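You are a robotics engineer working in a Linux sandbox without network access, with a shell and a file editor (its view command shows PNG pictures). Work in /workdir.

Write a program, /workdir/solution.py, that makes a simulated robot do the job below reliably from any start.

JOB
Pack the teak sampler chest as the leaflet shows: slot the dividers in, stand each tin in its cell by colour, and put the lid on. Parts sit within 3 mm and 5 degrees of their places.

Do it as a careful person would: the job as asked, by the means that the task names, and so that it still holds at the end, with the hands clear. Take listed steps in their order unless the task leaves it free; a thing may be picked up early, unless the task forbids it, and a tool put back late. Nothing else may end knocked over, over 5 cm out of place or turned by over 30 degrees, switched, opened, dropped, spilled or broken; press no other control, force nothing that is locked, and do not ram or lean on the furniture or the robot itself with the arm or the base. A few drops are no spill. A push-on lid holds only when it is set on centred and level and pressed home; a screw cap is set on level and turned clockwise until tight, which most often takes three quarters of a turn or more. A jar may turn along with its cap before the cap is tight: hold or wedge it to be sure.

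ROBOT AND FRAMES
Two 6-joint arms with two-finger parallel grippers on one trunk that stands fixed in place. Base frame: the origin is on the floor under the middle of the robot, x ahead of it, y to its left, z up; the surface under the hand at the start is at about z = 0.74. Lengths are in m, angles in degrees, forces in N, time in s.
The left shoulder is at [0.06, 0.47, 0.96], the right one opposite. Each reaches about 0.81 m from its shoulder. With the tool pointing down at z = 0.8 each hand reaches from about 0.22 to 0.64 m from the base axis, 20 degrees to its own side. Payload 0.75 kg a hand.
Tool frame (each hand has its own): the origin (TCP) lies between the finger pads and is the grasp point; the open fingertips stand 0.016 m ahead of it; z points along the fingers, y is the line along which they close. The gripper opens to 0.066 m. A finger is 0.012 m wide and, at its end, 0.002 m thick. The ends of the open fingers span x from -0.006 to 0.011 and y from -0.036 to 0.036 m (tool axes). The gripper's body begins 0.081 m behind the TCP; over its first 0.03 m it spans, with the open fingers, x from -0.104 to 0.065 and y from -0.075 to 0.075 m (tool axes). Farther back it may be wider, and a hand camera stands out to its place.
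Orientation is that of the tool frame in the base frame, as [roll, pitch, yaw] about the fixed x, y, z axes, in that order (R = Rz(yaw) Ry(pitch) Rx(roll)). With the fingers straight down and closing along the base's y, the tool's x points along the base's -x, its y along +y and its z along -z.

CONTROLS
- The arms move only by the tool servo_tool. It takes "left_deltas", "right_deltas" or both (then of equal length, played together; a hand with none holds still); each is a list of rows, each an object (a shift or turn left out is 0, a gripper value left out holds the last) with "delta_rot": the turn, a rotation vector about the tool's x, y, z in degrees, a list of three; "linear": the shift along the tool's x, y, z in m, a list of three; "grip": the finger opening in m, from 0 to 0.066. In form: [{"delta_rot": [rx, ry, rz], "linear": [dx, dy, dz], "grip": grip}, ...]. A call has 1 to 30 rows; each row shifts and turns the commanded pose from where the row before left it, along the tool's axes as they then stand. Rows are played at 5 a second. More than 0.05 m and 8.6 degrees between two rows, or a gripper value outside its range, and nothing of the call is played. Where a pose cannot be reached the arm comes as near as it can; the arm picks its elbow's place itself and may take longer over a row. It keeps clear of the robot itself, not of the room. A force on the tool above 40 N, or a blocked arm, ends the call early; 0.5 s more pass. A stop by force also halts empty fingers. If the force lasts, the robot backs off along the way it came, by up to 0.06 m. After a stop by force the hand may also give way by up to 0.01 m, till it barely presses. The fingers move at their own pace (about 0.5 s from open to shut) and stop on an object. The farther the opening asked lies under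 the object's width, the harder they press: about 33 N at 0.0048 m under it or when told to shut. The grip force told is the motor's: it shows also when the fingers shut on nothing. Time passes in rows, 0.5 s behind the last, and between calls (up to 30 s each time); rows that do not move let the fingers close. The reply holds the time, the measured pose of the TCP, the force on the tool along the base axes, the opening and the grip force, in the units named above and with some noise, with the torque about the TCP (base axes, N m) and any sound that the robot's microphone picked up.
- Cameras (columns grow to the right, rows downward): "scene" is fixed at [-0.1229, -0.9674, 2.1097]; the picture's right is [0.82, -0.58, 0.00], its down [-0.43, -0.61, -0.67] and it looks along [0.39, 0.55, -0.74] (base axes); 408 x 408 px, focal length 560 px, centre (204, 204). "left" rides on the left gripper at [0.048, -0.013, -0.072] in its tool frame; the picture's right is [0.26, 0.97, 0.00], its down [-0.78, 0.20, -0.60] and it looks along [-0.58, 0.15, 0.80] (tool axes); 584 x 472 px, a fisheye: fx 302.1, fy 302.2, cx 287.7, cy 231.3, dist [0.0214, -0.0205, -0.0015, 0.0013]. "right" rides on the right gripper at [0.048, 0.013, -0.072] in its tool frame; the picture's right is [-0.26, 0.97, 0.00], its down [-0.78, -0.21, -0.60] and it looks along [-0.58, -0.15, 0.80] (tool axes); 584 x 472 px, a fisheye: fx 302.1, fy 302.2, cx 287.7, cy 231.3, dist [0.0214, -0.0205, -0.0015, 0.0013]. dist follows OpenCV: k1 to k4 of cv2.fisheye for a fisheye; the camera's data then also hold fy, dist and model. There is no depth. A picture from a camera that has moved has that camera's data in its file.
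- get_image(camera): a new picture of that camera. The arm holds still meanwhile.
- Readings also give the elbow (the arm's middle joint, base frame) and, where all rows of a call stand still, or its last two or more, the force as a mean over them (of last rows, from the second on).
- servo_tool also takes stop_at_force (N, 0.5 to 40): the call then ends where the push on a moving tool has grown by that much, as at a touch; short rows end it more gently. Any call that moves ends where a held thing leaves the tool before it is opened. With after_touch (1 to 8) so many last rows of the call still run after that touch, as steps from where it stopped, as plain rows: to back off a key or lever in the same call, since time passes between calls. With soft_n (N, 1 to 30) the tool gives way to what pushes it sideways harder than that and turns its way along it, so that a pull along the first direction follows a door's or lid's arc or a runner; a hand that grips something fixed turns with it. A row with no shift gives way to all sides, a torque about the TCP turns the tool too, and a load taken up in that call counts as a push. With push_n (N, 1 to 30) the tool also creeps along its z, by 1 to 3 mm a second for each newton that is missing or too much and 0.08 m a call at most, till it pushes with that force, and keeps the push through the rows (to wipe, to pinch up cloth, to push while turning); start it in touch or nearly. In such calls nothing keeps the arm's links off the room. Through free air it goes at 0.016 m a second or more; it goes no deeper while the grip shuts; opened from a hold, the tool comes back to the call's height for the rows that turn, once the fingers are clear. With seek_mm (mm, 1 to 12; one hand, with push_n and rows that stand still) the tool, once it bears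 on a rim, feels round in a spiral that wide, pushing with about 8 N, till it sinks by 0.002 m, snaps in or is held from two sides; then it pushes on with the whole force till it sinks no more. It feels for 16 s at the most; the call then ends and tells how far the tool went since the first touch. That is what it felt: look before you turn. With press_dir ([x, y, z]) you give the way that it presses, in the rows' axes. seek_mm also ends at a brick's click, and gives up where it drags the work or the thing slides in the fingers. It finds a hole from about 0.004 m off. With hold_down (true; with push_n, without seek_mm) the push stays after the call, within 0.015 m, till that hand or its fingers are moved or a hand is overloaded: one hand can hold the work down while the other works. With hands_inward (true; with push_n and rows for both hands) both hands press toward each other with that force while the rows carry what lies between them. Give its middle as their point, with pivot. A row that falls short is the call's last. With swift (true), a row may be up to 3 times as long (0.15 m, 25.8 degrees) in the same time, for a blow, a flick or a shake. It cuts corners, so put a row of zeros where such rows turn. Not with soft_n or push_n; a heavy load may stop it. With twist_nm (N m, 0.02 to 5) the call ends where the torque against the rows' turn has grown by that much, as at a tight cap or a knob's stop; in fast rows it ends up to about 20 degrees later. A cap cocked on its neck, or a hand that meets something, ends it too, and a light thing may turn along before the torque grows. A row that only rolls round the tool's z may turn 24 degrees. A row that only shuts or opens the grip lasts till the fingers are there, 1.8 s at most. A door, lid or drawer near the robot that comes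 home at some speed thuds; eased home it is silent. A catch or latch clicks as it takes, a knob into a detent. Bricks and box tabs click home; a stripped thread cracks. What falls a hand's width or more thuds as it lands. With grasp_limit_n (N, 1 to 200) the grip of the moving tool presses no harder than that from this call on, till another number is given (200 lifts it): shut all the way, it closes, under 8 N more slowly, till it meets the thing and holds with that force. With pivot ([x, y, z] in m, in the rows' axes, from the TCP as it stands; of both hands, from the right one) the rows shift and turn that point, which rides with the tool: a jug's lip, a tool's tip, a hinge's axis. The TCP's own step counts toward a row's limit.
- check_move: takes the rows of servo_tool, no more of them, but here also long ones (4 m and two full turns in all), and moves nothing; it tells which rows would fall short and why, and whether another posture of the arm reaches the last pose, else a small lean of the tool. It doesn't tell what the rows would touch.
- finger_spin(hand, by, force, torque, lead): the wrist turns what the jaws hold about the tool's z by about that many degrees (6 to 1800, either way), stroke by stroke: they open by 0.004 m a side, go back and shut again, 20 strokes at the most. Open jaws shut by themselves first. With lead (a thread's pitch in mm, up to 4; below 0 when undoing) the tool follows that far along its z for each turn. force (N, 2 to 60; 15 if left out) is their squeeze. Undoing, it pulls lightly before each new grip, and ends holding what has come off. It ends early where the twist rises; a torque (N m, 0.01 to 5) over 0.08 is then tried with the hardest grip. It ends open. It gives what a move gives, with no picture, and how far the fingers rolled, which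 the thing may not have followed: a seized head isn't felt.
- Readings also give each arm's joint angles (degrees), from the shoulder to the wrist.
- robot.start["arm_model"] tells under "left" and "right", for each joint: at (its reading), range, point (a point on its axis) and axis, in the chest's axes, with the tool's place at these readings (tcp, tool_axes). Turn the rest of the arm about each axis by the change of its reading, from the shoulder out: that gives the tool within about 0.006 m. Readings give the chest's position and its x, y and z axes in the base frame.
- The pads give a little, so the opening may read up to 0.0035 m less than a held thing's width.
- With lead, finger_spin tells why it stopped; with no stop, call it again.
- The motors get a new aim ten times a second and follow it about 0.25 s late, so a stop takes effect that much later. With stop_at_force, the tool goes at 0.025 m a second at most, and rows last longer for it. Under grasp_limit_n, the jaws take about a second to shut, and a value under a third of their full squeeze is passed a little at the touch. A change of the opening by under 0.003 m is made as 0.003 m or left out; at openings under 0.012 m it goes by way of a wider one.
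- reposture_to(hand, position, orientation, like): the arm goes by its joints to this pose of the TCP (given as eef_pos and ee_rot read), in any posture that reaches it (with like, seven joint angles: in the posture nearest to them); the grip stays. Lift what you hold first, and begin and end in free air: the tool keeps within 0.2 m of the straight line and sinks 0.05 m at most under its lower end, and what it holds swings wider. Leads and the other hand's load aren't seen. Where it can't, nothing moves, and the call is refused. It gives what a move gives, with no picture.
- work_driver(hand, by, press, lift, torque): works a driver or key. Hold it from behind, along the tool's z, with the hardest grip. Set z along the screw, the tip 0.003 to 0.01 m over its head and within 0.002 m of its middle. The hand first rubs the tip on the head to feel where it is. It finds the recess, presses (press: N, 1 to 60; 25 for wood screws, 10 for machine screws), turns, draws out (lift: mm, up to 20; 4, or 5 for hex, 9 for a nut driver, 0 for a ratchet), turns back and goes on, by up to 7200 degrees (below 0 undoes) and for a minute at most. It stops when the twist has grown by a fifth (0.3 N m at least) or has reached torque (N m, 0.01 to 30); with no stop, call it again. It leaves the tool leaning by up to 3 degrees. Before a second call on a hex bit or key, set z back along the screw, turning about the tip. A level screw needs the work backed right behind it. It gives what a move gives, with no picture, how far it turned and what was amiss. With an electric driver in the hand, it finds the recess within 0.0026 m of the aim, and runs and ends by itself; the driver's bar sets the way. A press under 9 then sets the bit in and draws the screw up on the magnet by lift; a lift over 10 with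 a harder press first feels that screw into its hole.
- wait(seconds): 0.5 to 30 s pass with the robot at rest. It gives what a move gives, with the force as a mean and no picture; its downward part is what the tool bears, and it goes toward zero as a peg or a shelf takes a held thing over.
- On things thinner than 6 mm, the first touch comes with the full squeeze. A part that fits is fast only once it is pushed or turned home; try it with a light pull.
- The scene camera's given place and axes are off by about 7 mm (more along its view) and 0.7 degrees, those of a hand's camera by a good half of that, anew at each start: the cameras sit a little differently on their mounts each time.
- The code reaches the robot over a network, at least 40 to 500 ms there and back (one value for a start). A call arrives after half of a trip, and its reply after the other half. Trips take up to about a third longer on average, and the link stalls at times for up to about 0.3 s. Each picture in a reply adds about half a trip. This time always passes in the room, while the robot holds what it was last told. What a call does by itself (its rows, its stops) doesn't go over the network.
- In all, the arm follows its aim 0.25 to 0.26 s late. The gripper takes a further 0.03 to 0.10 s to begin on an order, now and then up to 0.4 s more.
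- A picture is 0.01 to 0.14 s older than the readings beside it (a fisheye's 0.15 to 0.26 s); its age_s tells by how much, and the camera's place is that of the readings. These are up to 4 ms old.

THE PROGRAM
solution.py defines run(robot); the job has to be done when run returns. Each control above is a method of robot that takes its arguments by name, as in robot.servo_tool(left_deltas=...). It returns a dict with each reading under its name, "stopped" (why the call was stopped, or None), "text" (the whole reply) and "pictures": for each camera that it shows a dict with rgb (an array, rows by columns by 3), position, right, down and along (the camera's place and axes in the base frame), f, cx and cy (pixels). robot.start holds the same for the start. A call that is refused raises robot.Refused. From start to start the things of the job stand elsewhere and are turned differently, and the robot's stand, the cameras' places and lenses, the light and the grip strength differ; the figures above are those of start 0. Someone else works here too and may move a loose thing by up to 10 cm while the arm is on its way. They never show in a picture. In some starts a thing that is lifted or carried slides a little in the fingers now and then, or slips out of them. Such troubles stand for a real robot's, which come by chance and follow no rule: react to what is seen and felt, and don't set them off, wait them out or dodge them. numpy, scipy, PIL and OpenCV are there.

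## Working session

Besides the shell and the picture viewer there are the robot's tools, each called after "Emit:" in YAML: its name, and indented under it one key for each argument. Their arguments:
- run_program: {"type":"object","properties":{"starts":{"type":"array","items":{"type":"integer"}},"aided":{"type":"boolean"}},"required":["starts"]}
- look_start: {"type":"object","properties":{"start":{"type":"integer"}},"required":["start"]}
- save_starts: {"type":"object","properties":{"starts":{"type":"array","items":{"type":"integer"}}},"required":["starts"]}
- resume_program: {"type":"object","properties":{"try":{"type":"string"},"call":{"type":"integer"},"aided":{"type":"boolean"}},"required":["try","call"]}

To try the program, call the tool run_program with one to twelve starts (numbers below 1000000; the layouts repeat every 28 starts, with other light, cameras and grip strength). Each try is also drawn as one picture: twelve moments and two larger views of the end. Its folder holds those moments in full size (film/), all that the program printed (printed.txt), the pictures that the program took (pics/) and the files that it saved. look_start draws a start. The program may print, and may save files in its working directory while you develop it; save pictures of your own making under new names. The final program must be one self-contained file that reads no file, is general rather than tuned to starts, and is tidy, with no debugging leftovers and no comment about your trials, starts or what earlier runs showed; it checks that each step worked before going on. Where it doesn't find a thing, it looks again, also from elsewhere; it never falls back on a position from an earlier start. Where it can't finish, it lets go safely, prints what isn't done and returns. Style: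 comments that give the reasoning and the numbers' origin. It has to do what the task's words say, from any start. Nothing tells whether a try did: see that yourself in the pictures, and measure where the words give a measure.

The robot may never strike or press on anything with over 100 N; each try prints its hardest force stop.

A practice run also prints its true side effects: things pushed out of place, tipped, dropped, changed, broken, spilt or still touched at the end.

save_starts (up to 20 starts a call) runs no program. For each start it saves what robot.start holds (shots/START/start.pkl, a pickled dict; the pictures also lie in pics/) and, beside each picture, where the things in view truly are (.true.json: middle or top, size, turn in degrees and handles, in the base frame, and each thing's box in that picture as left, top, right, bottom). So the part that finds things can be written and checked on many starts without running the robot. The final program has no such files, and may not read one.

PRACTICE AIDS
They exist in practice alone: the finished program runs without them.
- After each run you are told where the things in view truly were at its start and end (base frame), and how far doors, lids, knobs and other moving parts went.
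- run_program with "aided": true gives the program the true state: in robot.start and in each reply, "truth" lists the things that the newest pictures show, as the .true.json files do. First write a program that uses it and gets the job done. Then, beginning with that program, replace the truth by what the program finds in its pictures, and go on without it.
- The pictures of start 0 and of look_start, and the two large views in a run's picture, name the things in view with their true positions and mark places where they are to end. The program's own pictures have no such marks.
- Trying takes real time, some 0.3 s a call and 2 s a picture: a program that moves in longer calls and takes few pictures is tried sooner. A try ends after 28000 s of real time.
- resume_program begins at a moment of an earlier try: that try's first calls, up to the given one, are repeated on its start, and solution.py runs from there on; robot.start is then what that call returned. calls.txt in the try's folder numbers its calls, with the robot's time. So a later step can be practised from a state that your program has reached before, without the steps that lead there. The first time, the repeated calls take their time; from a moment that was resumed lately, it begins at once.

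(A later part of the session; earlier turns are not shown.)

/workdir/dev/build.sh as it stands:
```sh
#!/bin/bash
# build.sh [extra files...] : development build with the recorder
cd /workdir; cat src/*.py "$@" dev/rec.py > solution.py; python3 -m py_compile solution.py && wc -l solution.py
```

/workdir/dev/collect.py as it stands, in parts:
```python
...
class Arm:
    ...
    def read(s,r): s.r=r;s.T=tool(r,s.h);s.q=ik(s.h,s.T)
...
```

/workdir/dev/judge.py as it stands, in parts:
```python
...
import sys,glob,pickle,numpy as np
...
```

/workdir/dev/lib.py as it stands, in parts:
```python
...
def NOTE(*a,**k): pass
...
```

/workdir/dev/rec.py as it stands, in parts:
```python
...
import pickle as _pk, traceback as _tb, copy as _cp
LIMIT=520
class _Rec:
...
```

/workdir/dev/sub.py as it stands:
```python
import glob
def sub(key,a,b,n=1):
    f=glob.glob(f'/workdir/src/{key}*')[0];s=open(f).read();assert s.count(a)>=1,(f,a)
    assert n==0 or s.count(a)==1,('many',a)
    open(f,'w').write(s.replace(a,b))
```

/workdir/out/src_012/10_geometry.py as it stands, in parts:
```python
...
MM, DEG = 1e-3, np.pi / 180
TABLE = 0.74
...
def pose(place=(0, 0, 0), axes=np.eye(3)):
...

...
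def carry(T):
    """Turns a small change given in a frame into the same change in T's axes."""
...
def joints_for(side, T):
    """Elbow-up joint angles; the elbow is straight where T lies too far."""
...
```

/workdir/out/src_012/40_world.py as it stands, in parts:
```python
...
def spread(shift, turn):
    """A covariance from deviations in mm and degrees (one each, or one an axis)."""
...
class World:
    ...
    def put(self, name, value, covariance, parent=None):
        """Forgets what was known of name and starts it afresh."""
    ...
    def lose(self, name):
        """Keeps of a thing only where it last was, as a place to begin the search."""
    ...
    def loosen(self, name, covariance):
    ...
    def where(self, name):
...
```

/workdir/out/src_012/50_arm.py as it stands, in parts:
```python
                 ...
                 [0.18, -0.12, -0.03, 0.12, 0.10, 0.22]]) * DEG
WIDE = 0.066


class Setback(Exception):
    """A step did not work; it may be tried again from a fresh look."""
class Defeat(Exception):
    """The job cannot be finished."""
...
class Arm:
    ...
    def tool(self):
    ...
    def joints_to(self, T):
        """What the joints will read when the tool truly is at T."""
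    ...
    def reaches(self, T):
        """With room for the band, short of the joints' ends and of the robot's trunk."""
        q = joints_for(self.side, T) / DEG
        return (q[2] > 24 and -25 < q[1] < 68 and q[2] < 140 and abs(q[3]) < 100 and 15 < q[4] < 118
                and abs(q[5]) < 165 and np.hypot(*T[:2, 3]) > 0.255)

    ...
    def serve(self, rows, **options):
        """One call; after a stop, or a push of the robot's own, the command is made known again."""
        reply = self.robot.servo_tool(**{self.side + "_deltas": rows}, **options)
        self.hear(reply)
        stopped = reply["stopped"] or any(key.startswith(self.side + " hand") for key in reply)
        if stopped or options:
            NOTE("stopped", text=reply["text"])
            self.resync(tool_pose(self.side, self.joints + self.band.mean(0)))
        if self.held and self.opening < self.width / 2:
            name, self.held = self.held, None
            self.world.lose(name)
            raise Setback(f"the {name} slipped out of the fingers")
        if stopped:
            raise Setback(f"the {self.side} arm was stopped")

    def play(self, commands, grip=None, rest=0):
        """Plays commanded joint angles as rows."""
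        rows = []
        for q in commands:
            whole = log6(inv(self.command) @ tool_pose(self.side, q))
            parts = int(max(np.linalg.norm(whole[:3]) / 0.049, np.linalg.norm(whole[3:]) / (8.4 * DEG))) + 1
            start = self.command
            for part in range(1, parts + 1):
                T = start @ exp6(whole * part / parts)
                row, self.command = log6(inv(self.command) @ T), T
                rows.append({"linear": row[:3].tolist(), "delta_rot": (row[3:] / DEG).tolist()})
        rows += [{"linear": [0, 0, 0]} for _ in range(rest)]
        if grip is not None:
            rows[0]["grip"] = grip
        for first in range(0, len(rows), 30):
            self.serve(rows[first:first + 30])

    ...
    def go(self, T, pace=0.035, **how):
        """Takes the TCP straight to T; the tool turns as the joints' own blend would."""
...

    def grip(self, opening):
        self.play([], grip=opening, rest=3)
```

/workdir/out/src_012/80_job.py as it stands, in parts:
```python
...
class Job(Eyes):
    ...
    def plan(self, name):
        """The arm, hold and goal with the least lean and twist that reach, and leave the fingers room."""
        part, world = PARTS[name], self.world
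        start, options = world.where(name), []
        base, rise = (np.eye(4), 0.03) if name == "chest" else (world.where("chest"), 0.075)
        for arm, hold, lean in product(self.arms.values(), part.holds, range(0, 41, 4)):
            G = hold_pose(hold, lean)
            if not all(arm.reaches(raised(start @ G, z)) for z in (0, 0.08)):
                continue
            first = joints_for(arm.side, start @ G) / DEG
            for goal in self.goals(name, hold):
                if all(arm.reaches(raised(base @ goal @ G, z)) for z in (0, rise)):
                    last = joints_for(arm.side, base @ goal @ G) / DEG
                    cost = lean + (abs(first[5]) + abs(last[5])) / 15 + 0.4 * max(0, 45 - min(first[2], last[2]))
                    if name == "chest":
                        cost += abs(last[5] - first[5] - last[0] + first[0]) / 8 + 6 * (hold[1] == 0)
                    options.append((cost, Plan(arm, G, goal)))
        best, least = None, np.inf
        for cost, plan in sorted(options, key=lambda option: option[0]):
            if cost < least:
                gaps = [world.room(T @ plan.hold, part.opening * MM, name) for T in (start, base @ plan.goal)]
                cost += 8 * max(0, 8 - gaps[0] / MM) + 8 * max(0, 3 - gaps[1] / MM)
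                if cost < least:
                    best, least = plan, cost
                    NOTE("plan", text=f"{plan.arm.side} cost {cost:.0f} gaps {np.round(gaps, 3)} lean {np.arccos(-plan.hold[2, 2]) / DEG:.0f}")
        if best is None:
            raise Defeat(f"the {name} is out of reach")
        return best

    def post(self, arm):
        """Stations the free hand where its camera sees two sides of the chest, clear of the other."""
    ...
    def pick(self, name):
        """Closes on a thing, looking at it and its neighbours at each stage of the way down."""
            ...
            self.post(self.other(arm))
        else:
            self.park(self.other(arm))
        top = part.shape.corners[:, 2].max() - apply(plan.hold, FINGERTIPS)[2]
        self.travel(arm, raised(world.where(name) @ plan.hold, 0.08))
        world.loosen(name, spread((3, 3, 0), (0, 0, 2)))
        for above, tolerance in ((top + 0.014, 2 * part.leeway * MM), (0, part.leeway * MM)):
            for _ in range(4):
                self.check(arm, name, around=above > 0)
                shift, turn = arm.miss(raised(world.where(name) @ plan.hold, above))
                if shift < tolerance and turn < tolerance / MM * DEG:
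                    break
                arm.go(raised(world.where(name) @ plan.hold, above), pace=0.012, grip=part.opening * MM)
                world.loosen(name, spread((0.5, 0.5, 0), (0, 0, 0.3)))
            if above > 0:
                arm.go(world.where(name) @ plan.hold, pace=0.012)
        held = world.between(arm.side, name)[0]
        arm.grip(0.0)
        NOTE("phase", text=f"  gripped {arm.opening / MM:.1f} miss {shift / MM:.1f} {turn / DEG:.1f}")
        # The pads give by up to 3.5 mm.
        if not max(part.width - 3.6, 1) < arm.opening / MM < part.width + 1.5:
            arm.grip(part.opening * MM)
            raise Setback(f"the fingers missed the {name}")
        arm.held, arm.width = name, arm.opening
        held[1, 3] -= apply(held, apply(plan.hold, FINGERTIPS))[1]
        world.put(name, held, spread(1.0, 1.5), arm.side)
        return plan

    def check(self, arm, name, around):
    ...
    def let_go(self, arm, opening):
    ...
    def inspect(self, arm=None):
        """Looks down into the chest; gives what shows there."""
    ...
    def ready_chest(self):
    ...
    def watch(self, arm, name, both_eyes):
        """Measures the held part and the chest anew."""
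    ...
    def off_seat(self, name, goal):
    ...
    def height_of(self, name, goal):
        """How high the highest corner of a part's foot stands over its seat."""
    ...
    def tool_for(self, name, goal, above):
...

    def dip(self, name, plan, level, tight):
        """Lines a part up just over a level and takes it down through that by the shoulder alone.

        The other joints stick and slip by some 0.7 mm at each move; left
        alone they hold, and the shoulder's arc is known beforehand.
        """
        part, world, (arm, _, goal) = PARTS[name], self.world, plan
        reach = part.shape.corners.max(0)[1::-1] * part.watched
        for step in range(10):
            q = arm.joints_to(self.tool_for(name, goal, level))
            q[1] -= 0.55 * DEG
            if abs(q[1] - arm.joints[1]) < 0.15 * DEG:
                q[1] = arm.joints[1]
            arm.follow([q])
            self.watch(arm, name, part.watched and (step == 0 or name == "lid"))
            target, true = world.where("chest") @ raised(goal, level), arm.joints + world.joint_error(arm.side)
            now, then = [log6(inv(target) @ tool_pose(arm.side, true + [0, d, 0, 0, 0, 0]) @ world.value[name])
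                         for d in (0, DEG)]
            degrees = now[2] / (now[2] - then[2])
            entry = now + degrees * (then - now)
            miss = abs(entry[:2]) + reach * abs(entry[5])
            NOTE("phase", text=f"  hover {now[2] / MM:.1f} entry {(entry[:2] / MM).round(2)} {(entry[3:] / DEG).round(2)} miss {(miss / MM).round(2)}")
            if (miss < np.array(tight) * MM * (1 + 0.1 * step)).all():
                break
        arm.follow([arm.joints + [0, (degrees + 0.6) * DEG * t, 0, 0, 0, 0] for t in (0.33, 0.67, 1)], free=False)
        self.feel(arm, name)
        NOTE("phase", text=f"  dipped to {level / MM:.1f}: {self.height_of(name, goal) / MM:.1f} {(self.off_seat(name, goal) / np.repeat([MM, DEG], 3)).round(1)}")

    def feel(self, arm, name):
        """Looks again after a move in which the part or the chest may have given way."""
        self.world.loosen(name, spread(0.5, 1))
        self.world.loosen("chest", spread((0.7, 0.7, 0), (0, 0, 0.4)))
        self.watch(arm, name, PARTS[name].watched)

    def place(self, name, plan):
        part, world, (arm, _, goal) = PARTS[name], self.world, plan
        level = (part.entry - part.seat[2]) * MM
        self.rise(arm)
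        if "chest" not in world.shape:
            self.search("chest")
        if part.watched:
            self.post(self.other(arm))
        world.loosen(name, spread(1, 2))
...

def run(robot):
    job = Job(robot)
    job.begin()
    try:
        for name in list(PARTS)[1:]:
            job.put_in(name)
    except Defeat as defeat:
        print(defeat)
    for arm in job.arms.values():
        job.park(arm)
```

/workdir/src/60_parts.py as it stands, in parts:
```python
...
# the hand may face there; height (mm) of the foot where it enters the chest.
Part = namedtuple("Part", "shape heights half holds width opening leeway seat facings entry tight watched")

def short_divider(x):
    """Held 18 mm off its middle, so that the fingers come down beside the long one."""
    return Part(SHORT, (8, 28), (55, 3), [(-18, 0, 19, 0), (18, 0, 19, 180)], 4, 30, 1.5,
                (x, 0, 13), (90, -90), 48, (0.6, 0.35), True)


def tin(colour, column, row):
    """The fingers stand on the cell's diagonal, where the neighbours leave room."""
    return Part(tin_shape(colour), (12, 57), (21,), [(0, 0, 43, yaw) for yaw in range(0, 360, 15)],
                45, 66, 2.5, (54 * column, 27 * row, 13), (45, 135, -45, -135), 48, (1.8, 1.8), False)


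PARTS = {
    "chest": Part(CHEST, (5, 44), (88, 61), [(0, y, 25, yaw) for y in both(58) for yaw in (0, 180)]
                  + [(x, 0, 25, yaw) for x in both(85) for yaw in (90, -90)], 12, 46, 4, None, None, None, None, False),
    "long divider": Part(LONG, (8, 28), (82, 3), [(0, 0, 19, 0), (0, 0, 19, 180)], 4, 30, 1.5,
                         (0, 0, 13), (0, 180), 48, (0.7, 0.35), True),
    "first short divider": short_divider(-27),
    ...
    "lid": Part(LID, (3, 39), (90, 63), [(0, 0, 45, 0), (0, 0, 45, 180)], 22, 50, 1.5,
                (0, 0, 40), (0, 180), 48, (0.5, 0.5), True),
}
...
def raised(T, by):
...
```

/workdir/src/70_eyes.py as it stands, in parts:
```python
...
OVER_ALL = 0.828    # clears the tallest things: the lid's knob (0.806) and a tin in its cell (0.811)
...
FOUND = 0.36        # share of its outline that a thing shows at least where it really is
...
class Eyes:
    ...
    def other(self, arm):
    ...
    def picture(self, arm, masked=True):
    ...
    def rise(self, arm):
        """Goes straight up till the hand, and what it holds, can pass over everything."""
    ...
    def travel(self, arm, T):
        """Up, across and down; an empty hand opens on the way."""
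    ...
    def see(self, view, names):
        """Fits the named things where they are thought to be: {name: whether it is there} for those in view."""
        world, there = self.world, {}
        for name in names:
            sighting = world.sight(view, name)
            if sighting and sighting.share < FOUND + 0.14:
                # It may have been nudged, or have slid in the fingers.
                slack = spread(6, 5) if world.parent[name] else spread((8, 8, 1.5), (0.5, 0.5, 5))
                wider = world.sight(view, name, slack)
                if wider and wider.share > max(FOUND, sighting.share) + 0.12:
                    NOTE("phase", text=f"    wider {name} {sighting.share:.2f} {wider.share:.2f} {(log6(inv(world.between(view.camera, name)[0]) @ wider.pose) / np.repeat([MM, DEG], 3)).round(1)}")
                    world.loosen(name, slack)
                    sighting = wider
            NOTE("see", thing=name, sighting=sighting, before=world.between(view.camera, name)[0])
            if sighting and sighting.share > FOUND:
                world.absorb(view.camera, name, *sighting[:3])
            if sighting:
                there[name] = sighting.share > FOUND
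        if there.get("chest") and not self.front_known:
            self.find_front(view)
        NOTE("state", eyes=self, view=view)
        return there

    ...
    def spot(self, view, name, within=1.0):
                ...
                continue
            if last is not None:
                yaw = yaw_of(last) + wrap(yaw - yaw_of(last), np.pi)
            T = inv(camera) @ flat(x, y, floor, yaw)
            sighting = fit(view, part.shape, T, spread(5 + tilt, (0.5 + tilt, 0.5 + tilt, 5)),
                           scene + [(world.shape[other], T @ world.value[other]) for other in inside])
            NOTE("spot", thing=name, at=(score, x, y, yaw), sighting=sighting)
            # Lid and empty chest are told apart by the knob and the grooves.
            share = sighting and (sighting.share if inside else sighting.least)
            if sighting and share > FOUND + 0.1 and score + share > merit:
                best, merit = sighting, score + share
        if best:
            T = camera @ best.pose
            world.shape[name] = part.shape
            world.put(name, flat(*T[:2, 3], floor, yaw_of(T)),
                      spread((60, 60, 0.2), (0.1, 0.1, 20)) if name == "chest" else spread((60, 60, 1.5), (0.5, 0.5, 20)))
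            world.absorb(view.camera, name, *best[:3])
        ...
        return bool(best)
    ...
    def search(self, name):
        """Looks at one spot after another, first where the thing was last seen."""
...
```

View /workdir/out/t.png

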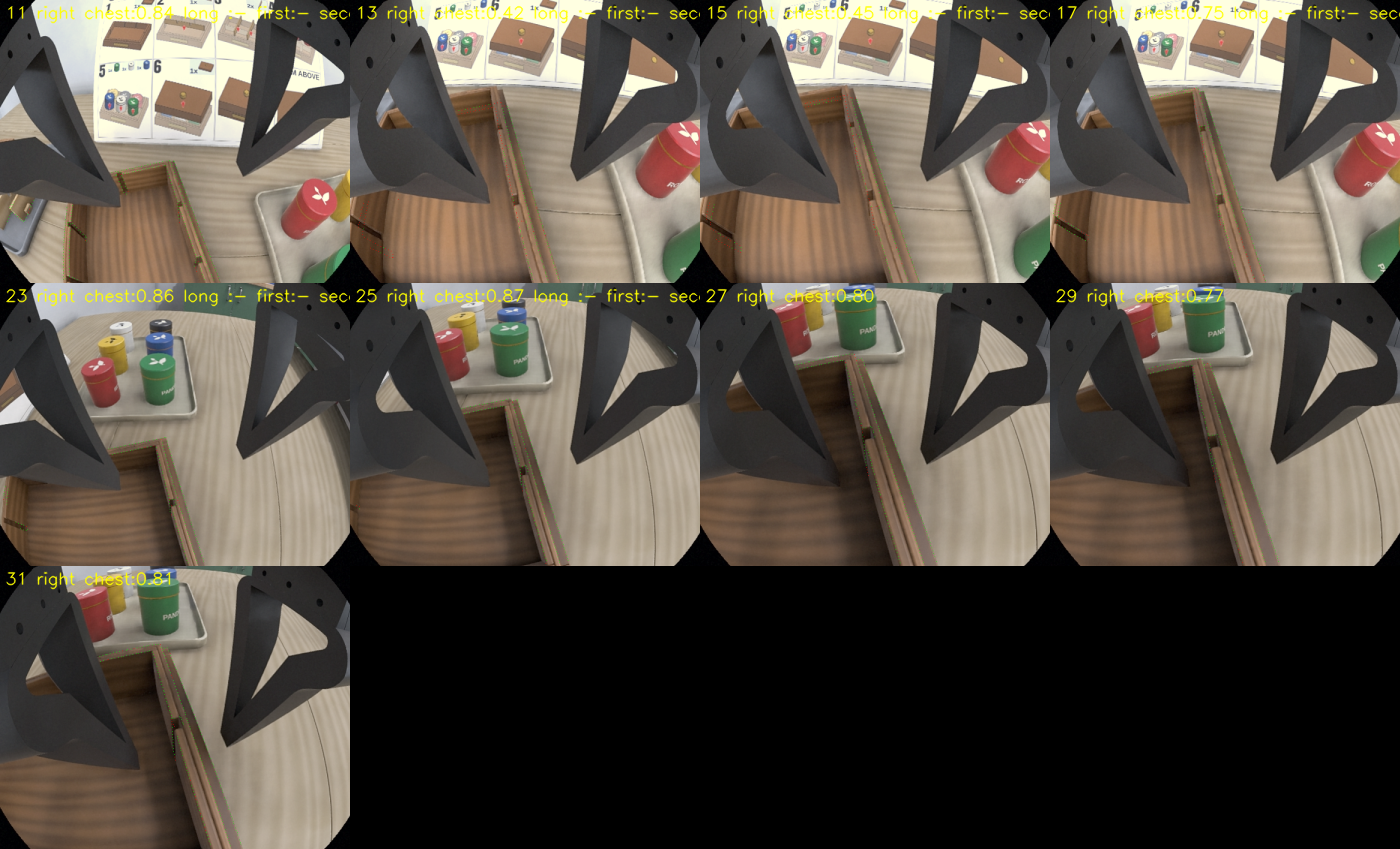

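```bash
cd /workdir/dev && python3 - <<'E'
from sub import sub
# --- arm
sub('50','''        q = joints_for(self.side, T) / DEG
        return (q[2] > 24 and -25 < q[1] < 68''','''        q = self.joints_to(T) / DEG
        return (q[2] > 24 and -25 < q[1] < 67''')
sub('50','''        if stopped or options:
''','''        if stopped or "push_n" in options:
''')
sub('50','''    def grip(self, opening):
        self.play([], grip=opening, rest=3)''','''    def grip(self, opening, **options):
        self.serve([{"grip": opening}, *[STILL] * 2], **options)

    def press(self, force):
        """Pushes straight down for 2 s."""
        self.serve([STILL] * 10, push_n=force, press_dir=(-self.tool[2, :3]).tolist())''')
sub('50','''        rows += [{"linear": [0, 0, 0]} for _ in range(rest)]
''','''        rows += [dict(STILL) for _ in range(rest)]
''')
sub('50','WIDE = 0.066\n','WIDE = 0.066\nSTILL = {"linear": [0, 0, 0]}\n')
# --- parts
sub('60','entry tight watched")','entry tight watched squeeze play")')
sub('60','(0.6, 0.35), True)','(0.6, 0.35), True, 15, (0.5, 1))')
sub('60','(0.7, 0.35), True)','(0.7, 0.35), True, 15, (0.5, 1))')
sub('60','(0.5, 0.5), True)','(0.5, 0.5), True, 20, (0.5, 1))')
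sub('60','(1.8, 1.8), False)','(1.8, 1.8), False, 10, (0.4, 0.2))')
sub('60','None, None, False)','None, None, False, 40, (1, 1))')
# --- eyes
sub('70','''            if sighting and sighting.share < FOUND + 0.14:
                # It may have been nudged, or have slid in the fingers.
                slack = spread(6, 5) if world.parent[name] else spread((8, 8, 1.5), (0.5, 0.5, 5))
''','''            if sighting and sighting.share < FOUND + 0.14 and world.parent[name] != "chest":
                # It may have been nudged on the table, or have slid and swung between the pads.
                slack = spread((8, 8, 1.5), (0.5, 0.5, 5))
                if world.parent[name]:
                    slack = carry(world.value[name]) @ spread((5, 1, 5), (1, 6, 2)) @ carry(world.value[name]).T
''')
sub('70','''            share = sighting and (sighting.share if inside else sighting.least)
            if sighting and share > FOUND + 0.1 and score + share > merit:
                best, merit = sighting, score + share''','''            if sighting and sighting.share > FOUND + 0.1 and sighting.least > 0.25 and score + sighting.share > merit:
                best, merit = sighting, score + sighting.share''')
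# --- job
sub('80','''            first = joints_for(arm.side, start @ G) / DEG''','''            first = arm.joints_to(start @ G) / DEG''')
sub('80','''last = joints_for(arm.side, base @ goal @ G) / DEG''','''last = arm.joints_to(base @ goal @ G) / DEG''')
sub('80','0.4 * max(0, 45 - min(first[2], last[2]))','max(0, 44 - min(first[2], last[2]))')
sub('80','''                self.check(arm, name, around=above > 0)
''','''                self.check(arm, name, around=above > 0)
                if not arm.reaches(world.where(name) @ plan.hold):
                    raise Setback(f"the {name} lies too far for this hold")
''')
sub('80','arm.grip(0.0)','arm.grip(0.0, grasp_limit_n=part.squeeze)')
sub('80','world.put(name, held, spread(1.0, 1.5), arm.side)','world.put(name, held, 4 * spread(*part.play), arm.side)')
sub('80','def dip(self, name, plan, level, tight):','def dip(self, name, plan, level, tight, beyond):')
sub('80','(degrees + 0.6) * DEG','(degrees + beyond) * DEG')
sub('80','self.world.loosen(name, spread(0.5, 1))','self.world.loosen(name, spread(*PARTS[name].play))')
s=open('/workdir/src/80_job.py').read()
a=s.index('    def place(self, name, plan):');b=s.index('def run(robot):')
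s=s[:a]+'''    def bring(self, name, plan):
        """Carries a held part to just over the chest's rim."""
        part, world, (arm, _, goal) = PARTS[name], self.world, plan
        self.rise(arm)
        if "chest" not in world.shape:
            self.search("chest")
        if part.watched:
            self.post(self.other(arm))
        world.loosen(name, 4 * spread(*part.play))
        self.see(self.picture(arm), [name])
        NOTE("phase", text=f"carry {name}")
        self.travel(arm, self.tool_for(name, goal, OVER_ALL - TABLE - part.seat[2] * MM))
        world.loosen(name, 2 * spread(*part.play))
        world.loosen("chest", spread((2, 2, 0), (0, 0, 1)))
        self.watch(arm, name, part.watched)
        arm.go(self.tool_for(name, goal, (part.entry - part.seat[2] + 12) * MM), pace=0.008)

    def place(self, name, plan):
        part, world, (arm, _, goal) = PARTS[name], self.world, plan
        level = (part.entry - part.seat[2]) * MM
        entered = "chest" in world.shape and np.linalg.norm(self.off_seat(name, goal)[:3]) < 6 * MM
        if not entered:
            self.bring(name, plan)
        for _ in range(6):
            if not entered:
                self.dip(name, plan, level, part.tight, 0.6)
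            if entered or self.height_of(name, goal) < level - 1 * MM:
                if "tin" in name:
                    arm.go(self.tool_for(name, goal, 0.006), pace=0.006, free=False)
                    self.dip(name, plan, 0, (0.8, 0.8), 0.25)
                else:
                    arm.go(self.tool_for(name, goal, -0.003), pace=0.005, free=False)
                    self.feel(arm, name)
                    NOTE("phase", text=f"  pushed {self.height_of(name, goal) / MM:.1f} {(self.off_seat(name, goal) / np.repeat([MM, DEG], 3)).round(1)}")
                    if self.height_of(name, goal) < 2 * MM:
                        arm.press(8)
                        self.feel(arm, name)
                        NOTE("phase", text=f"  pressed {self.height_of(name, goal) / MM:.1f} {(self.off_seat(name, goal) / np.repeat([MM, DEG], 3)).round(1)}")
                if self.height_of(name, goal) < 2 * MM:
                    break
                level, entered = self.height_of(name, goal), False
            arm.go(raised(arm.tool, 0.005), free=False)
        else:
            raise Setback(f"the {name} does not go in")
        doubt = spread(1.5, 1) if part.watched else spread((1.5, 1.5, 0.4), 0.2)
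        world.put(name, goal @ pose(self.off_seat(name, goal)[:3] * (1, 1, 0)), doubt, "chest")
        self.let_go(arm, min(part.opening, part.width + 16) * MM)
        there = self.see(self.picture(self.other(arm)), ["chest", name]) if name == "lid" else self.inspect(arm)
        off = self.off_seat(name, goal)
        NOTE("phase", text=f"  final {[n for n in there if not there[n]]} {(off / np.repeat([MM, DEG], 3)).round(1)}")
        if not there.get(name):
            world.lose(name)
        if not there.get(name) or np.linalg.norm(off[:3]) > 2 * MM:
            raise Setback(f"the {name} is not in its place")

    def put_in(self, name):
        plan = None
        for _ in range(6):
            try:
                if not (plan and plan.arm.held):
                    for arm in self.arms.values():
                        if arm.held:
                            raise Defeat(f"the {arm.held} is still in the hand")
                    self.ready_chest()
                    plan = self.pick(name)
                return self.place(name, plan)
            except Setback as setback:
                NOTE("phase", text=f"SETBACK {setback}")
        raise Defeat(f"the {name} could not be put in")


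'''+s[b:]
open('/workdir/src/80_job.py','w').write(s)
sub('60','45, 66, 2.5, (54 * column, 27 * row, 13)','45, 66, 2.5, (54 * column, 27 * row, 12.4)')
E
sed -i 's/LIMIT=520/LIMIT=620/' rec.py; cd ..; dev/build.sh; python3 dev/spots.py '012_*' 'chest|lid'
```

```text
1368 solution.py
chest 44 ok 43 score [0.56 0.6  0.7 ] share [0.63 0.69 0.77] worst false [(0.59, 0.71), (0.61, 0.72)]
     ('012_start9', 11, False, -1, [], None)
lid 11 ok 11 score [0.63 0.66 0.73] share [0.64 0.8  0.85] worst false []
```

Emit:
run_program:
  starts: [9,0]
  aided: true

```text
start 9: the program ran to its end; ended at 667 s after 621 calls; force stops 0; side effects: chest lid is still touched; picture: runs/013_start9/film.png
truly, at the start (base frame, m): teak chest middle [0.524, -0.016, 0.764], turned 22.0 degrees; long divider middle [0.57, 0.207, 0.76], turned 6.0 degrees; short divider middle [0.565, 0.247, 0.76], turned 6.0 degrees; short divider middle [0.574, 0.167, 0.76], turned 6.0 degrees; ginger tin middle [0.582, -0.269, 0.773], turned -46.0 degrees; smoked tin middle [0.517, -0.36, 0.773], turned -80.0 degrees; rosella tin middle [0.569, -0.193, 0.773], turned -63.0 degrees; oolong tin middle [0.504, -0.283, 0.773], turned -97.0 degrees; jasmine tin middle [0.596, -0.346, 0.773], turned -29.0 degrees; pandan tin middle [0.49, -0.206, 0.773], turned -114.0 degrees; teak lid middle [0.555, 0.347, 0.775], turned 6.0 degrees; tin tray middle [0.543, -0.276, 0.746], turned -80.0 degrees; woodwork tray middle [0.562, 0.281, 0.747], turned -84.0 degrees
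truly, at the end (base frame, m): teak chest middle [0.309, -0.007, 0.764], turned 89.0 degrees; teak lid middle [0.31, -0.006, 0.818], turned -91.0 degrees; tin tray middle [0.543, -0.276, 0.746], turned -80.0 degrees; chest leaflet middle [0.803, -0.09, 0.873], turned -89.0 degrees; woodwork tray middle [0.561, 0.282, 0.747], turned -84.0 degrees
lution.py", line 748, in play
    self.serve(rows[first:first + 30])
    ~~~~~~~~~~^^^^^^^^^^^^^^^^^^^^^^^^
  File "solution.py", line 720, in serve
    reply = self.robot.servo_tool(**{self.side + "_deltas": rows}, **options)
  File "solution.py", line 1359, in g
    if s.calls>LIMIT: raise RuntimeError('call limit')
                      ^^^^^^^^^^^^^^^^^^^^^^^^^^^^^^^^
RuntimeError: call limit

start 0: the program ran to its end; ended at 648 s after 570 calls; force stops 0; side effects: none; picture: runs/013_start0/film.png
truly, at the start (base frame, m): teak chest middle [0.548, -0.022, 0.764], turned 7.0 degrees; long divider middle [0.587, 0.192, 0.76], turned 1.0 degrees; short divider middle [0.586, 0.232, 0.76], turned 1.0 degrees; short divider middle [0.588, 0.152, 0.76], turned 1.0 degrees; ginger tin middle [0.592, -0.311, 0.773], turned -50.0 degrees; smoked tin middle [0.52, -0.397, 0.773], turned -84.0 degrees; rosella tin middle [0.584, -0.233, 0.773], turned -67.0 degrees; oolong tin middle [0.512, -0.319, 0.773], turned -101.0 degrees; jasmine tin middle [0.6, -0.388, 0.773], turned -33.0 degrees; pandan tin middle [0.504, -0.242, 0.773], turned -118.0 degrees; teak lid middle [0.584, 0.333, 0.775], turned 1.0 degrees; tin tray middle [0.552, -0.315, 0.746], turned -84.0 degrees; woodwork tray middle [0.586, 0.267, 0.747], turned -89.0 degrees
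truly, at the end (base frame, m): teak chest middle [0.316, -0.004, 0.764], turned 90.0 degrees; long divider middle [0.317, -0.004, 0.768], turned -90.0 degrees; short divider middle [0.317, -0.031, 0.768], turned 0.0 degrees; short divider middle [0.317, 0.023, 0.768], turned 0.0 degrees; ginger tin middle [0.293, -0.061, 0.781], turned -8.0 degrees; smoked tin middle [0.293, -0.007, 0.781], turned -38.0 degrees; rosella tin middle [0.286, 0.053, 0.781], turned -40.0 degrees; jasmine tin middle [0.343, -0.004, 0.781], turned -1.0 degrees; pandan tin middle [0.345, 0.051, 0.781], turned -99.0 degrees; teak lid middle [0.317, -0.004, 0.811], turned -90.0 degrees; tin tray middle [0.552, -0.315, 0.746], turned -84.0 degrees; green t-shirt middle [0.517, 0.553, 0.777], its own corners (two of the hem, then the upper outer ends) [[0.507, 0.469, 0.742], [0.489, 0.56, 0.742], [0.618, 0.569, 0.741], [0.442, 0.495, 0.741]], the middle of its top edge [0.586, 0.641, 0.747], 17% lying open; woodwork tray middle [0.585, 0.269, 0.747], turned -89.0 degrees
```

```bash
cd /workdir && ls runs | tail -4 && python3 dev/story.py '013_start*' | cut -c1-170; python3 dev/judge.py '013_*'
```

```text
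012_start5
012_start9
013_start0
013_start9
== 013_start0
6 search chest
8     spotted chest [ 0.557 -0.019  0.74 ] 1.65
8     spotted long divider [0.6   0.195 0.744] 1.52
8     spotted first short divider [0.6   0.235 0.744] 1.61
8     spotted second short divider [0.6   0.155 0.744] 1.61
8 pick chest right
16   gripped 11.6 miss 1.4 0.5
28 front -0.15 0.52 -1.0
28 pick long divider left
42   gripped 3.1 miss 1.6 0.2
44 carry long divider
55   dipped to 35.0: 30.7 [-1.2 -0.3 30.2 -0.4 -0.3 -0.4]
58   pushed 0.2 [-0.2  0.3 -0.5  0.1  0.5 -0.4]
59 STOPPED ["left joints allow a turn about the tool's z of: [140.0, -210.0]"]
62   pressed -0.4 [ 0.   0.6 -0.5 -0.4  0.  -0.5]
69   final [] [ 0.4  0.3  0.4  0.3 -0.3 -0.2]
69 pick first short divider left
78   gripped 3.1 miss 0.8 0.1
80 carry first short divider
92   dipped to 35.0: 30.1 [-0.7  0.5 29.5 -0.4  0.6 -0. ]
95   pushed -0.5 [ 0.4 -0.5 -0.9  0.   0.3 -0. ]
96 STOPPED ["left joints allow a turn about the tool's z of: [230.0, -110.0]"]
99   pressed -0.4 [ 0.5 -0.6 -0.9  0.2  0.5 -0. ]
106   final [] [ 0.5 -0.6  0.2 -0.5  0.1  0.1]
106 pick second short divider left
119   gripped 3.2 miss 1.3 0.2
121 carry second short divider
135   dipped to 35.0: 32.0 [-0.7  0.2 31.3  0.4  0.8  0.1]
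138   pushed -0.2 [ 0.1 -0.3 -0.3 -0.1 -0.  -0. ]
139 STOPPED ["left joints allow a turn about the tool's z of: [240.0, -100.0]"]
142   pressed -1.3 [ 0.3 -0.3 -1.5 -0.2  0.2 -0.2]
149   final [] [ 0.3 -0.1  0.4  0.1  0.   0.1]
149 search yellow tin
151     spotted lid [0.591 0.329 0.744] 1.40
153     spotted yellow tin [ 0.59  -0.317  0.743] 1.75
153     spotted black tin [ 0.518 -0.402  0.743] 1.71
153     spotted red tin [ 0.583 -0.24   0.743] 1.88
153     spotted blue tin [ 0.51  -0.324  0.744] 1.77
153     spotted white tin [ 0.598 -0.395  0.744] 1.18
153     spotted green tin [ 0.504 -0.247  0.744] 1.93
153 pick yellow tin right
161   gripped 44.1 miss 1.6 1.1
163 carry yellow tin
171   dipped to 35.6: 31.2 [-1.8 -1.1 31.  -0.   0.3  0.1]
176   dipped to 0.0: -0.2 [-0.3 -0.4 -0.3 -0.1 -0.1 -0.2]
180   final [] [-0.3 -0.1 -0.1 -0.  -0.   0. ]
180 pick black tin right
187   gripped 44.1 miss 1.0 0.2
189 carry black tin
196   dipped to 35.6: 27.7 [-2.8 -1.5 27.5  0.   0.4  0.2]
201   dipped to 0.0: -1.8 [-0.1 -1.3 -1.9 -0.2 -0.1  0.1]
205   final [] [-1.6 -0.8 -0.2  0.  -0.  -0. ]
205 pick red tin right
214   gripped 44.0 miss 2.0 0.2
216 carry red tin
224   dipped to 35.6: 29.4 [-1.2 -2.1 29.  -0.7  0.3 -0.1]
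229   dipped to 0.0: -0.3 [-0.1 -0.2 -0.4 -0.1  0.  -0. ]
233   final [] [ 0.1 -0.2 -0.1 -0.1 -0.1 -0. ]
233 pick blue tin right
240   gripped 44.0 miss 0.6 0.3
242 carry blue tin
249   dipped to 35.6: 31.9 [-2.5  0.2 31.6 -0.4 -0.4 -0.1]
254   dipped to 0.0: -0.4 [-0.6  0.3 -0.5  0.2  0.1 -0. ]
258   final [] [-0.5  0.2 -0.2  0.   0.   0. ]
258 pick white tin right
267   gripped 44.2 miss 0.9 0.3
269 carry white tin
277   dipped to 35.6: 29.7 [-3.2 -1.2 29.3 -0.3  0.8  0. ]
282   dipped to 0.0: -0.5 [-1.9 -1.  -0.6  0.1  0.1 -0.1]
286   final [] [-2.1 -0.8  0.1  0.  -0.   0. ]
286 SETBACK the white tin is not in its place
286 pick white tin right
293   gripped 44.2 miss 0.9 0.4
298   dipped to 0.0: -0.2 [ 0.1 -0.6 -0.3 -0.   0.1  0.4]
302   final [] [ 0.1 -0.5  0.1  0.  -0.  -0. ]
302 pick green tin right
309   gripped 43.8 miss 1.4 0.2
311 carry green tin
318   dipped to 35.6: 26.5 [-1.4 -2.1 26.3 -0.4  0.1 -0.3]
323   dipped to 0.0: 0.2 [-0.9  0.2 -0.4  0.4 -1.   0.3]
327   final [] [-0.6 -0.6 -0.1 -0.   0.   0. ]
327 pick lid left
336   gripped 21.3 miss 0.7 0.2
338 carry lid
373   dipped to 8.0: 8.3 [ 1.   0.6  6.   0.6 -1.  -0.1]
380   dipped to 8.0: 8.7 [ 0.8 -0.7  5.7  1.  -1.2  0.9]
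402   dipped to 8.0: 7.4 [ 0.5 -3.   6.   0.  -0.9  0.7]
412     wider chest 0.48 0.67 [-5.4 -2.3  2.7  0.1  1.4  0.8]
418     wider chest 0.35 0.51 [-8.8 -4.   7.3 -0.1  0.7  1.2]
418   dipped to 8.0: 1.1 [ 8.7  3.6 -2.4  0.  -2.2 -1.2]
421   pushed 4.0 [ 1.5 -1.8 -0.6 -0.7 -2.5  0.9]
433     wider lid 0.44 0.91 [ 4.7 -0.9 -0.1 -0.9 -5.3  0.1]
439     wider lid 0.49 0.89 [ 2.8 -0.2 -0.2 -0.1 -3.7  0.3]
448     wider lid 0.45 0.88 [ 4.2 -0.1 -0.3 -0.1 -5.1 -0.2]
455   dipped to 4.0: 3.1 [ 5.6 -0.5 -2.1  0.1 -3.1  0.6]
458     wider lid 0.48 0.83 [ 2.6 -0.1 -0.1 -0.1 -3.2 -0.1]
461     wider lid 0.41 0.75 [ 3.5 -0.5  0.2  0.7 -3.  -0. ]
467     wider lid 0.40 0.63 [20.1 -0.2  1.1 -0.  -3.7 -0.2]
471     wider lid 0.13 0.52 [  6.1  -3.1   3.3  -0.9 -10.5   1.9]
474     wider lid 0.22 0.58 [-3.1  0.6 -1.1  0.  -8.9 -2. ]
477     wider lid 0.20 0.58 [ 5.  -1.3  0.8 -0.6 -7.8  1.5]
480     wider lid 0.23 0.56 [ 6.9 -0.3 -0.1 -0.  -6.6  1. ]
489   dipped to 4.0: 21.7 [-1.1 -4.9 19.5  0.5 -1.1  1.2]
490 SETBACK the lid does not go in
492 carry lid
514 SETBACK the chest has been moved
515 search chest
520     spotted chest [ 0.317 -0.006  0.74 ] 1.49
523 carry lid
556   dipped to 8.0: 3.1 [ 2.4  1.7 -0.   0.5 -1.7 -0.5]
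559   pushed 0.5 [-0.2  0.2 -0.9  0.1 -0.8 -0.3]
560 STOPPED ["left joints allow a turn about the tool's z of: [20.0, -320.0]"]
563   pressed 0.2 [-0.1  0.5 -1.   0.2 -0.6 -0.4]
566   final [] [ 0.3  0.6 -0.8  0.1 -0.8 -0.4]
== 013_start9
6 search chest
8     spotted chest [ 0.517 -0.021  0.74 ] 1.63
8     spotted long divider [0.564 0.202 0.743] 1.35
8     spotted first short divider [0.558 0.24  0.745] 1.59
8     spotted second short divider [0.567 0.161 0.744] 1.51
8     spotted red tin [ 0.562 -0.202  0.743] 1.47
8 pick chest right
11 SETBACK the chest lies too far for this hold
11 pick chest right
18   gripped 11.8 miss 1.9 0.2
30 front -0.15 0.52 -1.0
30 pick long divider left
44   gripped 3.2 miss 2.3 0.4
46 carry long divider
61   dipped to 35.0: 33.0 [ 0.2 -0.1 33.   0.1 -0.   0.1]
64   pushed 0.3 [-0.4  0.3 -0.3 -0.2  0.4 -0.3]
65 STOPPED ["left joints allow a turn about the tool's z of: [140.0, -200.0]"]
68   pressed 0.4 [-0.4  0.5 -0.2 -0.3  0.4 -0.2]
75   final [] [ 0.2 -0.   1.2  0.2 -0.3 -0.2]
75 pick first short divider left
84   gripped 3.2 miss 1.3 0.4
86 carry first short divider
106   dipped to 35.0: 29.9 [-0.6  0.6 29.8 -0.   0.   0.2]
109   pushed -0.6 [-0.5 -0.1 -0.8  0.3  0.2 -0.2]
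110 STOPPED ["left joints allow a turn about the tool's z of: [240.0, -110.0]"]
113   pressed -0.1 [-0.4 -0.1 -0.6  1.   0.4 -0.1]
120   final [] [-0.4 -0.6  0.7 -0.5  0.2  0.2]
120 pick second short divider left
140   gripped 3.2 miss 2.1 0.1
142 carry second short divider
163   dipped to 35.0: 33.8 [-0.6  0.3 31.2  0.3  2.7 -0.4]
166   pushed -0.5 [ 0.5 -0.5 -0.5 -0.   0.  -0.1]
167 STOPPED ["left joints allow a turn about the tool's z of: [240.0, -100.0]"]
170   pressed -0.2 [ 0.4 -0.3 -0.4 -0.1  0.2 -0.1]
177   final [] [ 0.4 -0.3  0.9  0.3  0.1  0.1]
177 search yellow tin
181     spotted yellow tin [ 0.589 -0.265  0.743] 1.84
181     spotted black tin [ 0.525 -0.356  0.743] 1.78
181     spotted blue tin [ 0.511 -0.279  0.744] 1.88
181     spotted white tin [ 0.604 -0.342  0.743] 1.10
181     spotted green tin [ 0.497 -0.203  0.744] 1.86
181 pick yellow tin right
189   gripped 44.2 miss 1.3 0.3
191 carry yellow tin
199   dipped to 35.6: 29.6 [-1.3  0.1 29.4 -0.2  0.3  0. ]
208   dipped to 0.0: -0.5 [ 0.1  0.1 -0.6 -0.2 -0.1  0.3]
212   final [] [ 0.2  0.2 -0.2  0.  -0.   0. ]
212 pick black tin right
219   gripped 44.2 miss 1.3 0.6
221 carry black tin
228   dipped to 35.6: 29.5 [-1.4 -1.3 29.4  0.1  0.2  0.1]
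233   dipped to 0.0: -1.8 [ 0.1 -1.  -2.  -0.4 -0.   0. ]
237   final [] [-1.4 -1.  -0.1 -0.  -0.   0. ]
237 pick red tin right
244   gripped 44.2 miss 1.5 0.4
246 carry red tin
254   dipped to 35.6: 30.7 [-0.8 -2.5 30.5 -0.6 -0.   0.1]
259   dipped to 0.0: -0.5 [ 1.2 -0.7 -0.6 -0.3 -0.1 -0.3]
263   final [] [ 1.2 -0.8 -0.  -0.   0.   0. ]
263 pick blue tin right
270   gripped 44.5 miss 1.0 0.4
272 carry blue tin
279   dipped to 35.6: 28.8 [-1.  -0.9 28.6 -0.2  0.3  0.2]
284   dipped to 0.0: -0.9 [ 2.1  1.9 -1.   0.2 -0.2  0.3]
288   final [] [ 1.2  1.6 -0.4  0.1  0.   0. ]
288 SETBACK the blue tin is not in its place
288 pick blue tin right
295   gripped 44.2 miss 1.7 0.4
300   dipped to 0.0: -0.7 [-0.6 -0.  -0.8  0.1  0.2  0. ]
304   final [] [-0.8 -0.1 -0.2  0.   0.  -0. ]
304 pick white tin right
308 SETBACK the white tin or a neighbour has been moved
308 search white tin
319     spotted white tin [ 0.578 -0.293  0.744] 1.12
319 pick white tin right
330   gripped 44.2 miss 0.9 0.6
332 carry white tin
340   dipped to 35.6: 30.1 [-2.6 -0.8 29.7 -0.2  0.8 -0.1]
345   dipped to 0.0: -0.9 [-0.   0.3 -0.9  0.   0.1  0.1]
349   final [] [-0.8  0.  -0.1  0.  -0.  -0. ]
349 pick green tin right
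356   gripped 43.8 miss 0.9 0.3
358 carry green tin
365   dipped to 35.6: 27.6 [-2.5 -2.5 27.  -0.7  0.7 -0.2]
370   dipped to 0.0: -0.5 [-0.1 -1.  -0.6  0.1  0.2 -0.3]
374   final [] [ 0.1 -1.4 -0.1 -0.   0.   0. ]
374 search lid
381     spotted lid [0.554 0.354 0.744] 1.60
381 pick lid left
392   gripped 21.4 miss 0.9 0.2
394 carry lid
432   dipped to 8.0: 8.1 [ 0.4  0.1  6.8 -1.  -0.1 -0. ]
448   dipped to 8.0: 3.9 [-1.  -1.3  2.7 -0.1 -0.7 -0.8]
451   pushed 1.7 [ 0.4 -0.9  0.9  0.6 -0.  -1. ]
452 STOPPED ["left joints allow a turn about the tool's z of: [150.0, -200.0]"]
455   pressed 2.0 [ 0.9 -0.6  1.1  0.7 -0.1 -1.1]
473     wider lid 0.47 0.88 [-2.7 -0.2  0.  -0.4  3.  -1.7]
489   dipped to 2.0: 9.1 [ 2.4  2.2  8.6 -0.4 -0.  -0.4]
520   dipped to 2.0: 2.4 [ 0.5 -0.9  2.1  0.2 -0.  -1.4]
539   dipped to 2.0: 2.6 [ 0.1 -0.4  2.1  0.4 -0.  -1.3]
567   dipped to 2.0: 2.8 [ 0.6 -1.1  1.9  0.4 -0.3 -0.7]
568 SETBACK the lid does not go in
570 carry lid
592   dipped to 8.0: 3.4 [ 0.6 -1.1  2.6 -0.4 -0.2 -0.6]
595   pushed 2.6 [ 1.  -0.5  1.4  0.6 -0.3 -0.9]
620   dipped to 2.6: 2.8 [ 0.4 -0.5  2.1  0.2 -0.3 -0.9]
621 Traceback (most recent call last):
  File "solution.py", line 1366, in run
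    try: _run(rec)
         ~~~~^^^^^
  File "solution.py", line 1332, in run
    job.put_in(name)
    ~~~~~~~~~~^^^^^^
  File "solution.py", line 1321, in put_in
    return self.place(name, plan)
           ~~~~~~~~~~^^^^^^^^^^^^
  File "solution.py", line 1281, in place
    self.dip(name, plan, level, part.tight, 0.6)
    ~~~~~~~~^^^^^^^^^^^^^^^^^^^^^^^^^^^^^^^^^^^^
  File "solution.py", line 1235, in dip
    arm.follow([q])
    ~~~~~~~~~~^^^^^
  File "solution.py", line 762, in follow
    self.play(commands, grip, rest)
    ~~~~~~~~~^^^^^^^^^^^^^^^^^^^^^^
  File "solution.py", line 748, in play
    self.serve(rows[first:first + 30])
    ~~~~~~~~~~^^^^^^^^^^^^^^^^^^^^^^^^
  File "solution.py", line 720, in serve
    reply = self.robot.servo_tool(**{self.side + "_deltas": rows}, **options)
  File "solution.py", line 1359, in g
    if s.calls>LIMIT: raise RuntimeError('call limit')
                      ^^^^^^^^^^^^^^^^^^^^^^^^^^^^^^^^
RuntimeError: call limit

013_start0 571 273 long(0,-1,768) ging(-3,-4,781) smok(-3,-4,781) rose(3,3,781) oolo(1,-0,781) jasm(0,-0,781) pand(1,-2,781) teak(0,-1,811) short-(0,-1,768) short+(0,-1,768)
013_start9 622 304 long(-0,1,768) ging(1,0,781) smok(-1,1,781) rose(1,-1,781) oolo(0,1,781) jasm(0,1,781) pand(-1,-0,781) teak(1,-1,818) short-(1,1,768) short+(-0,0,768)
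```

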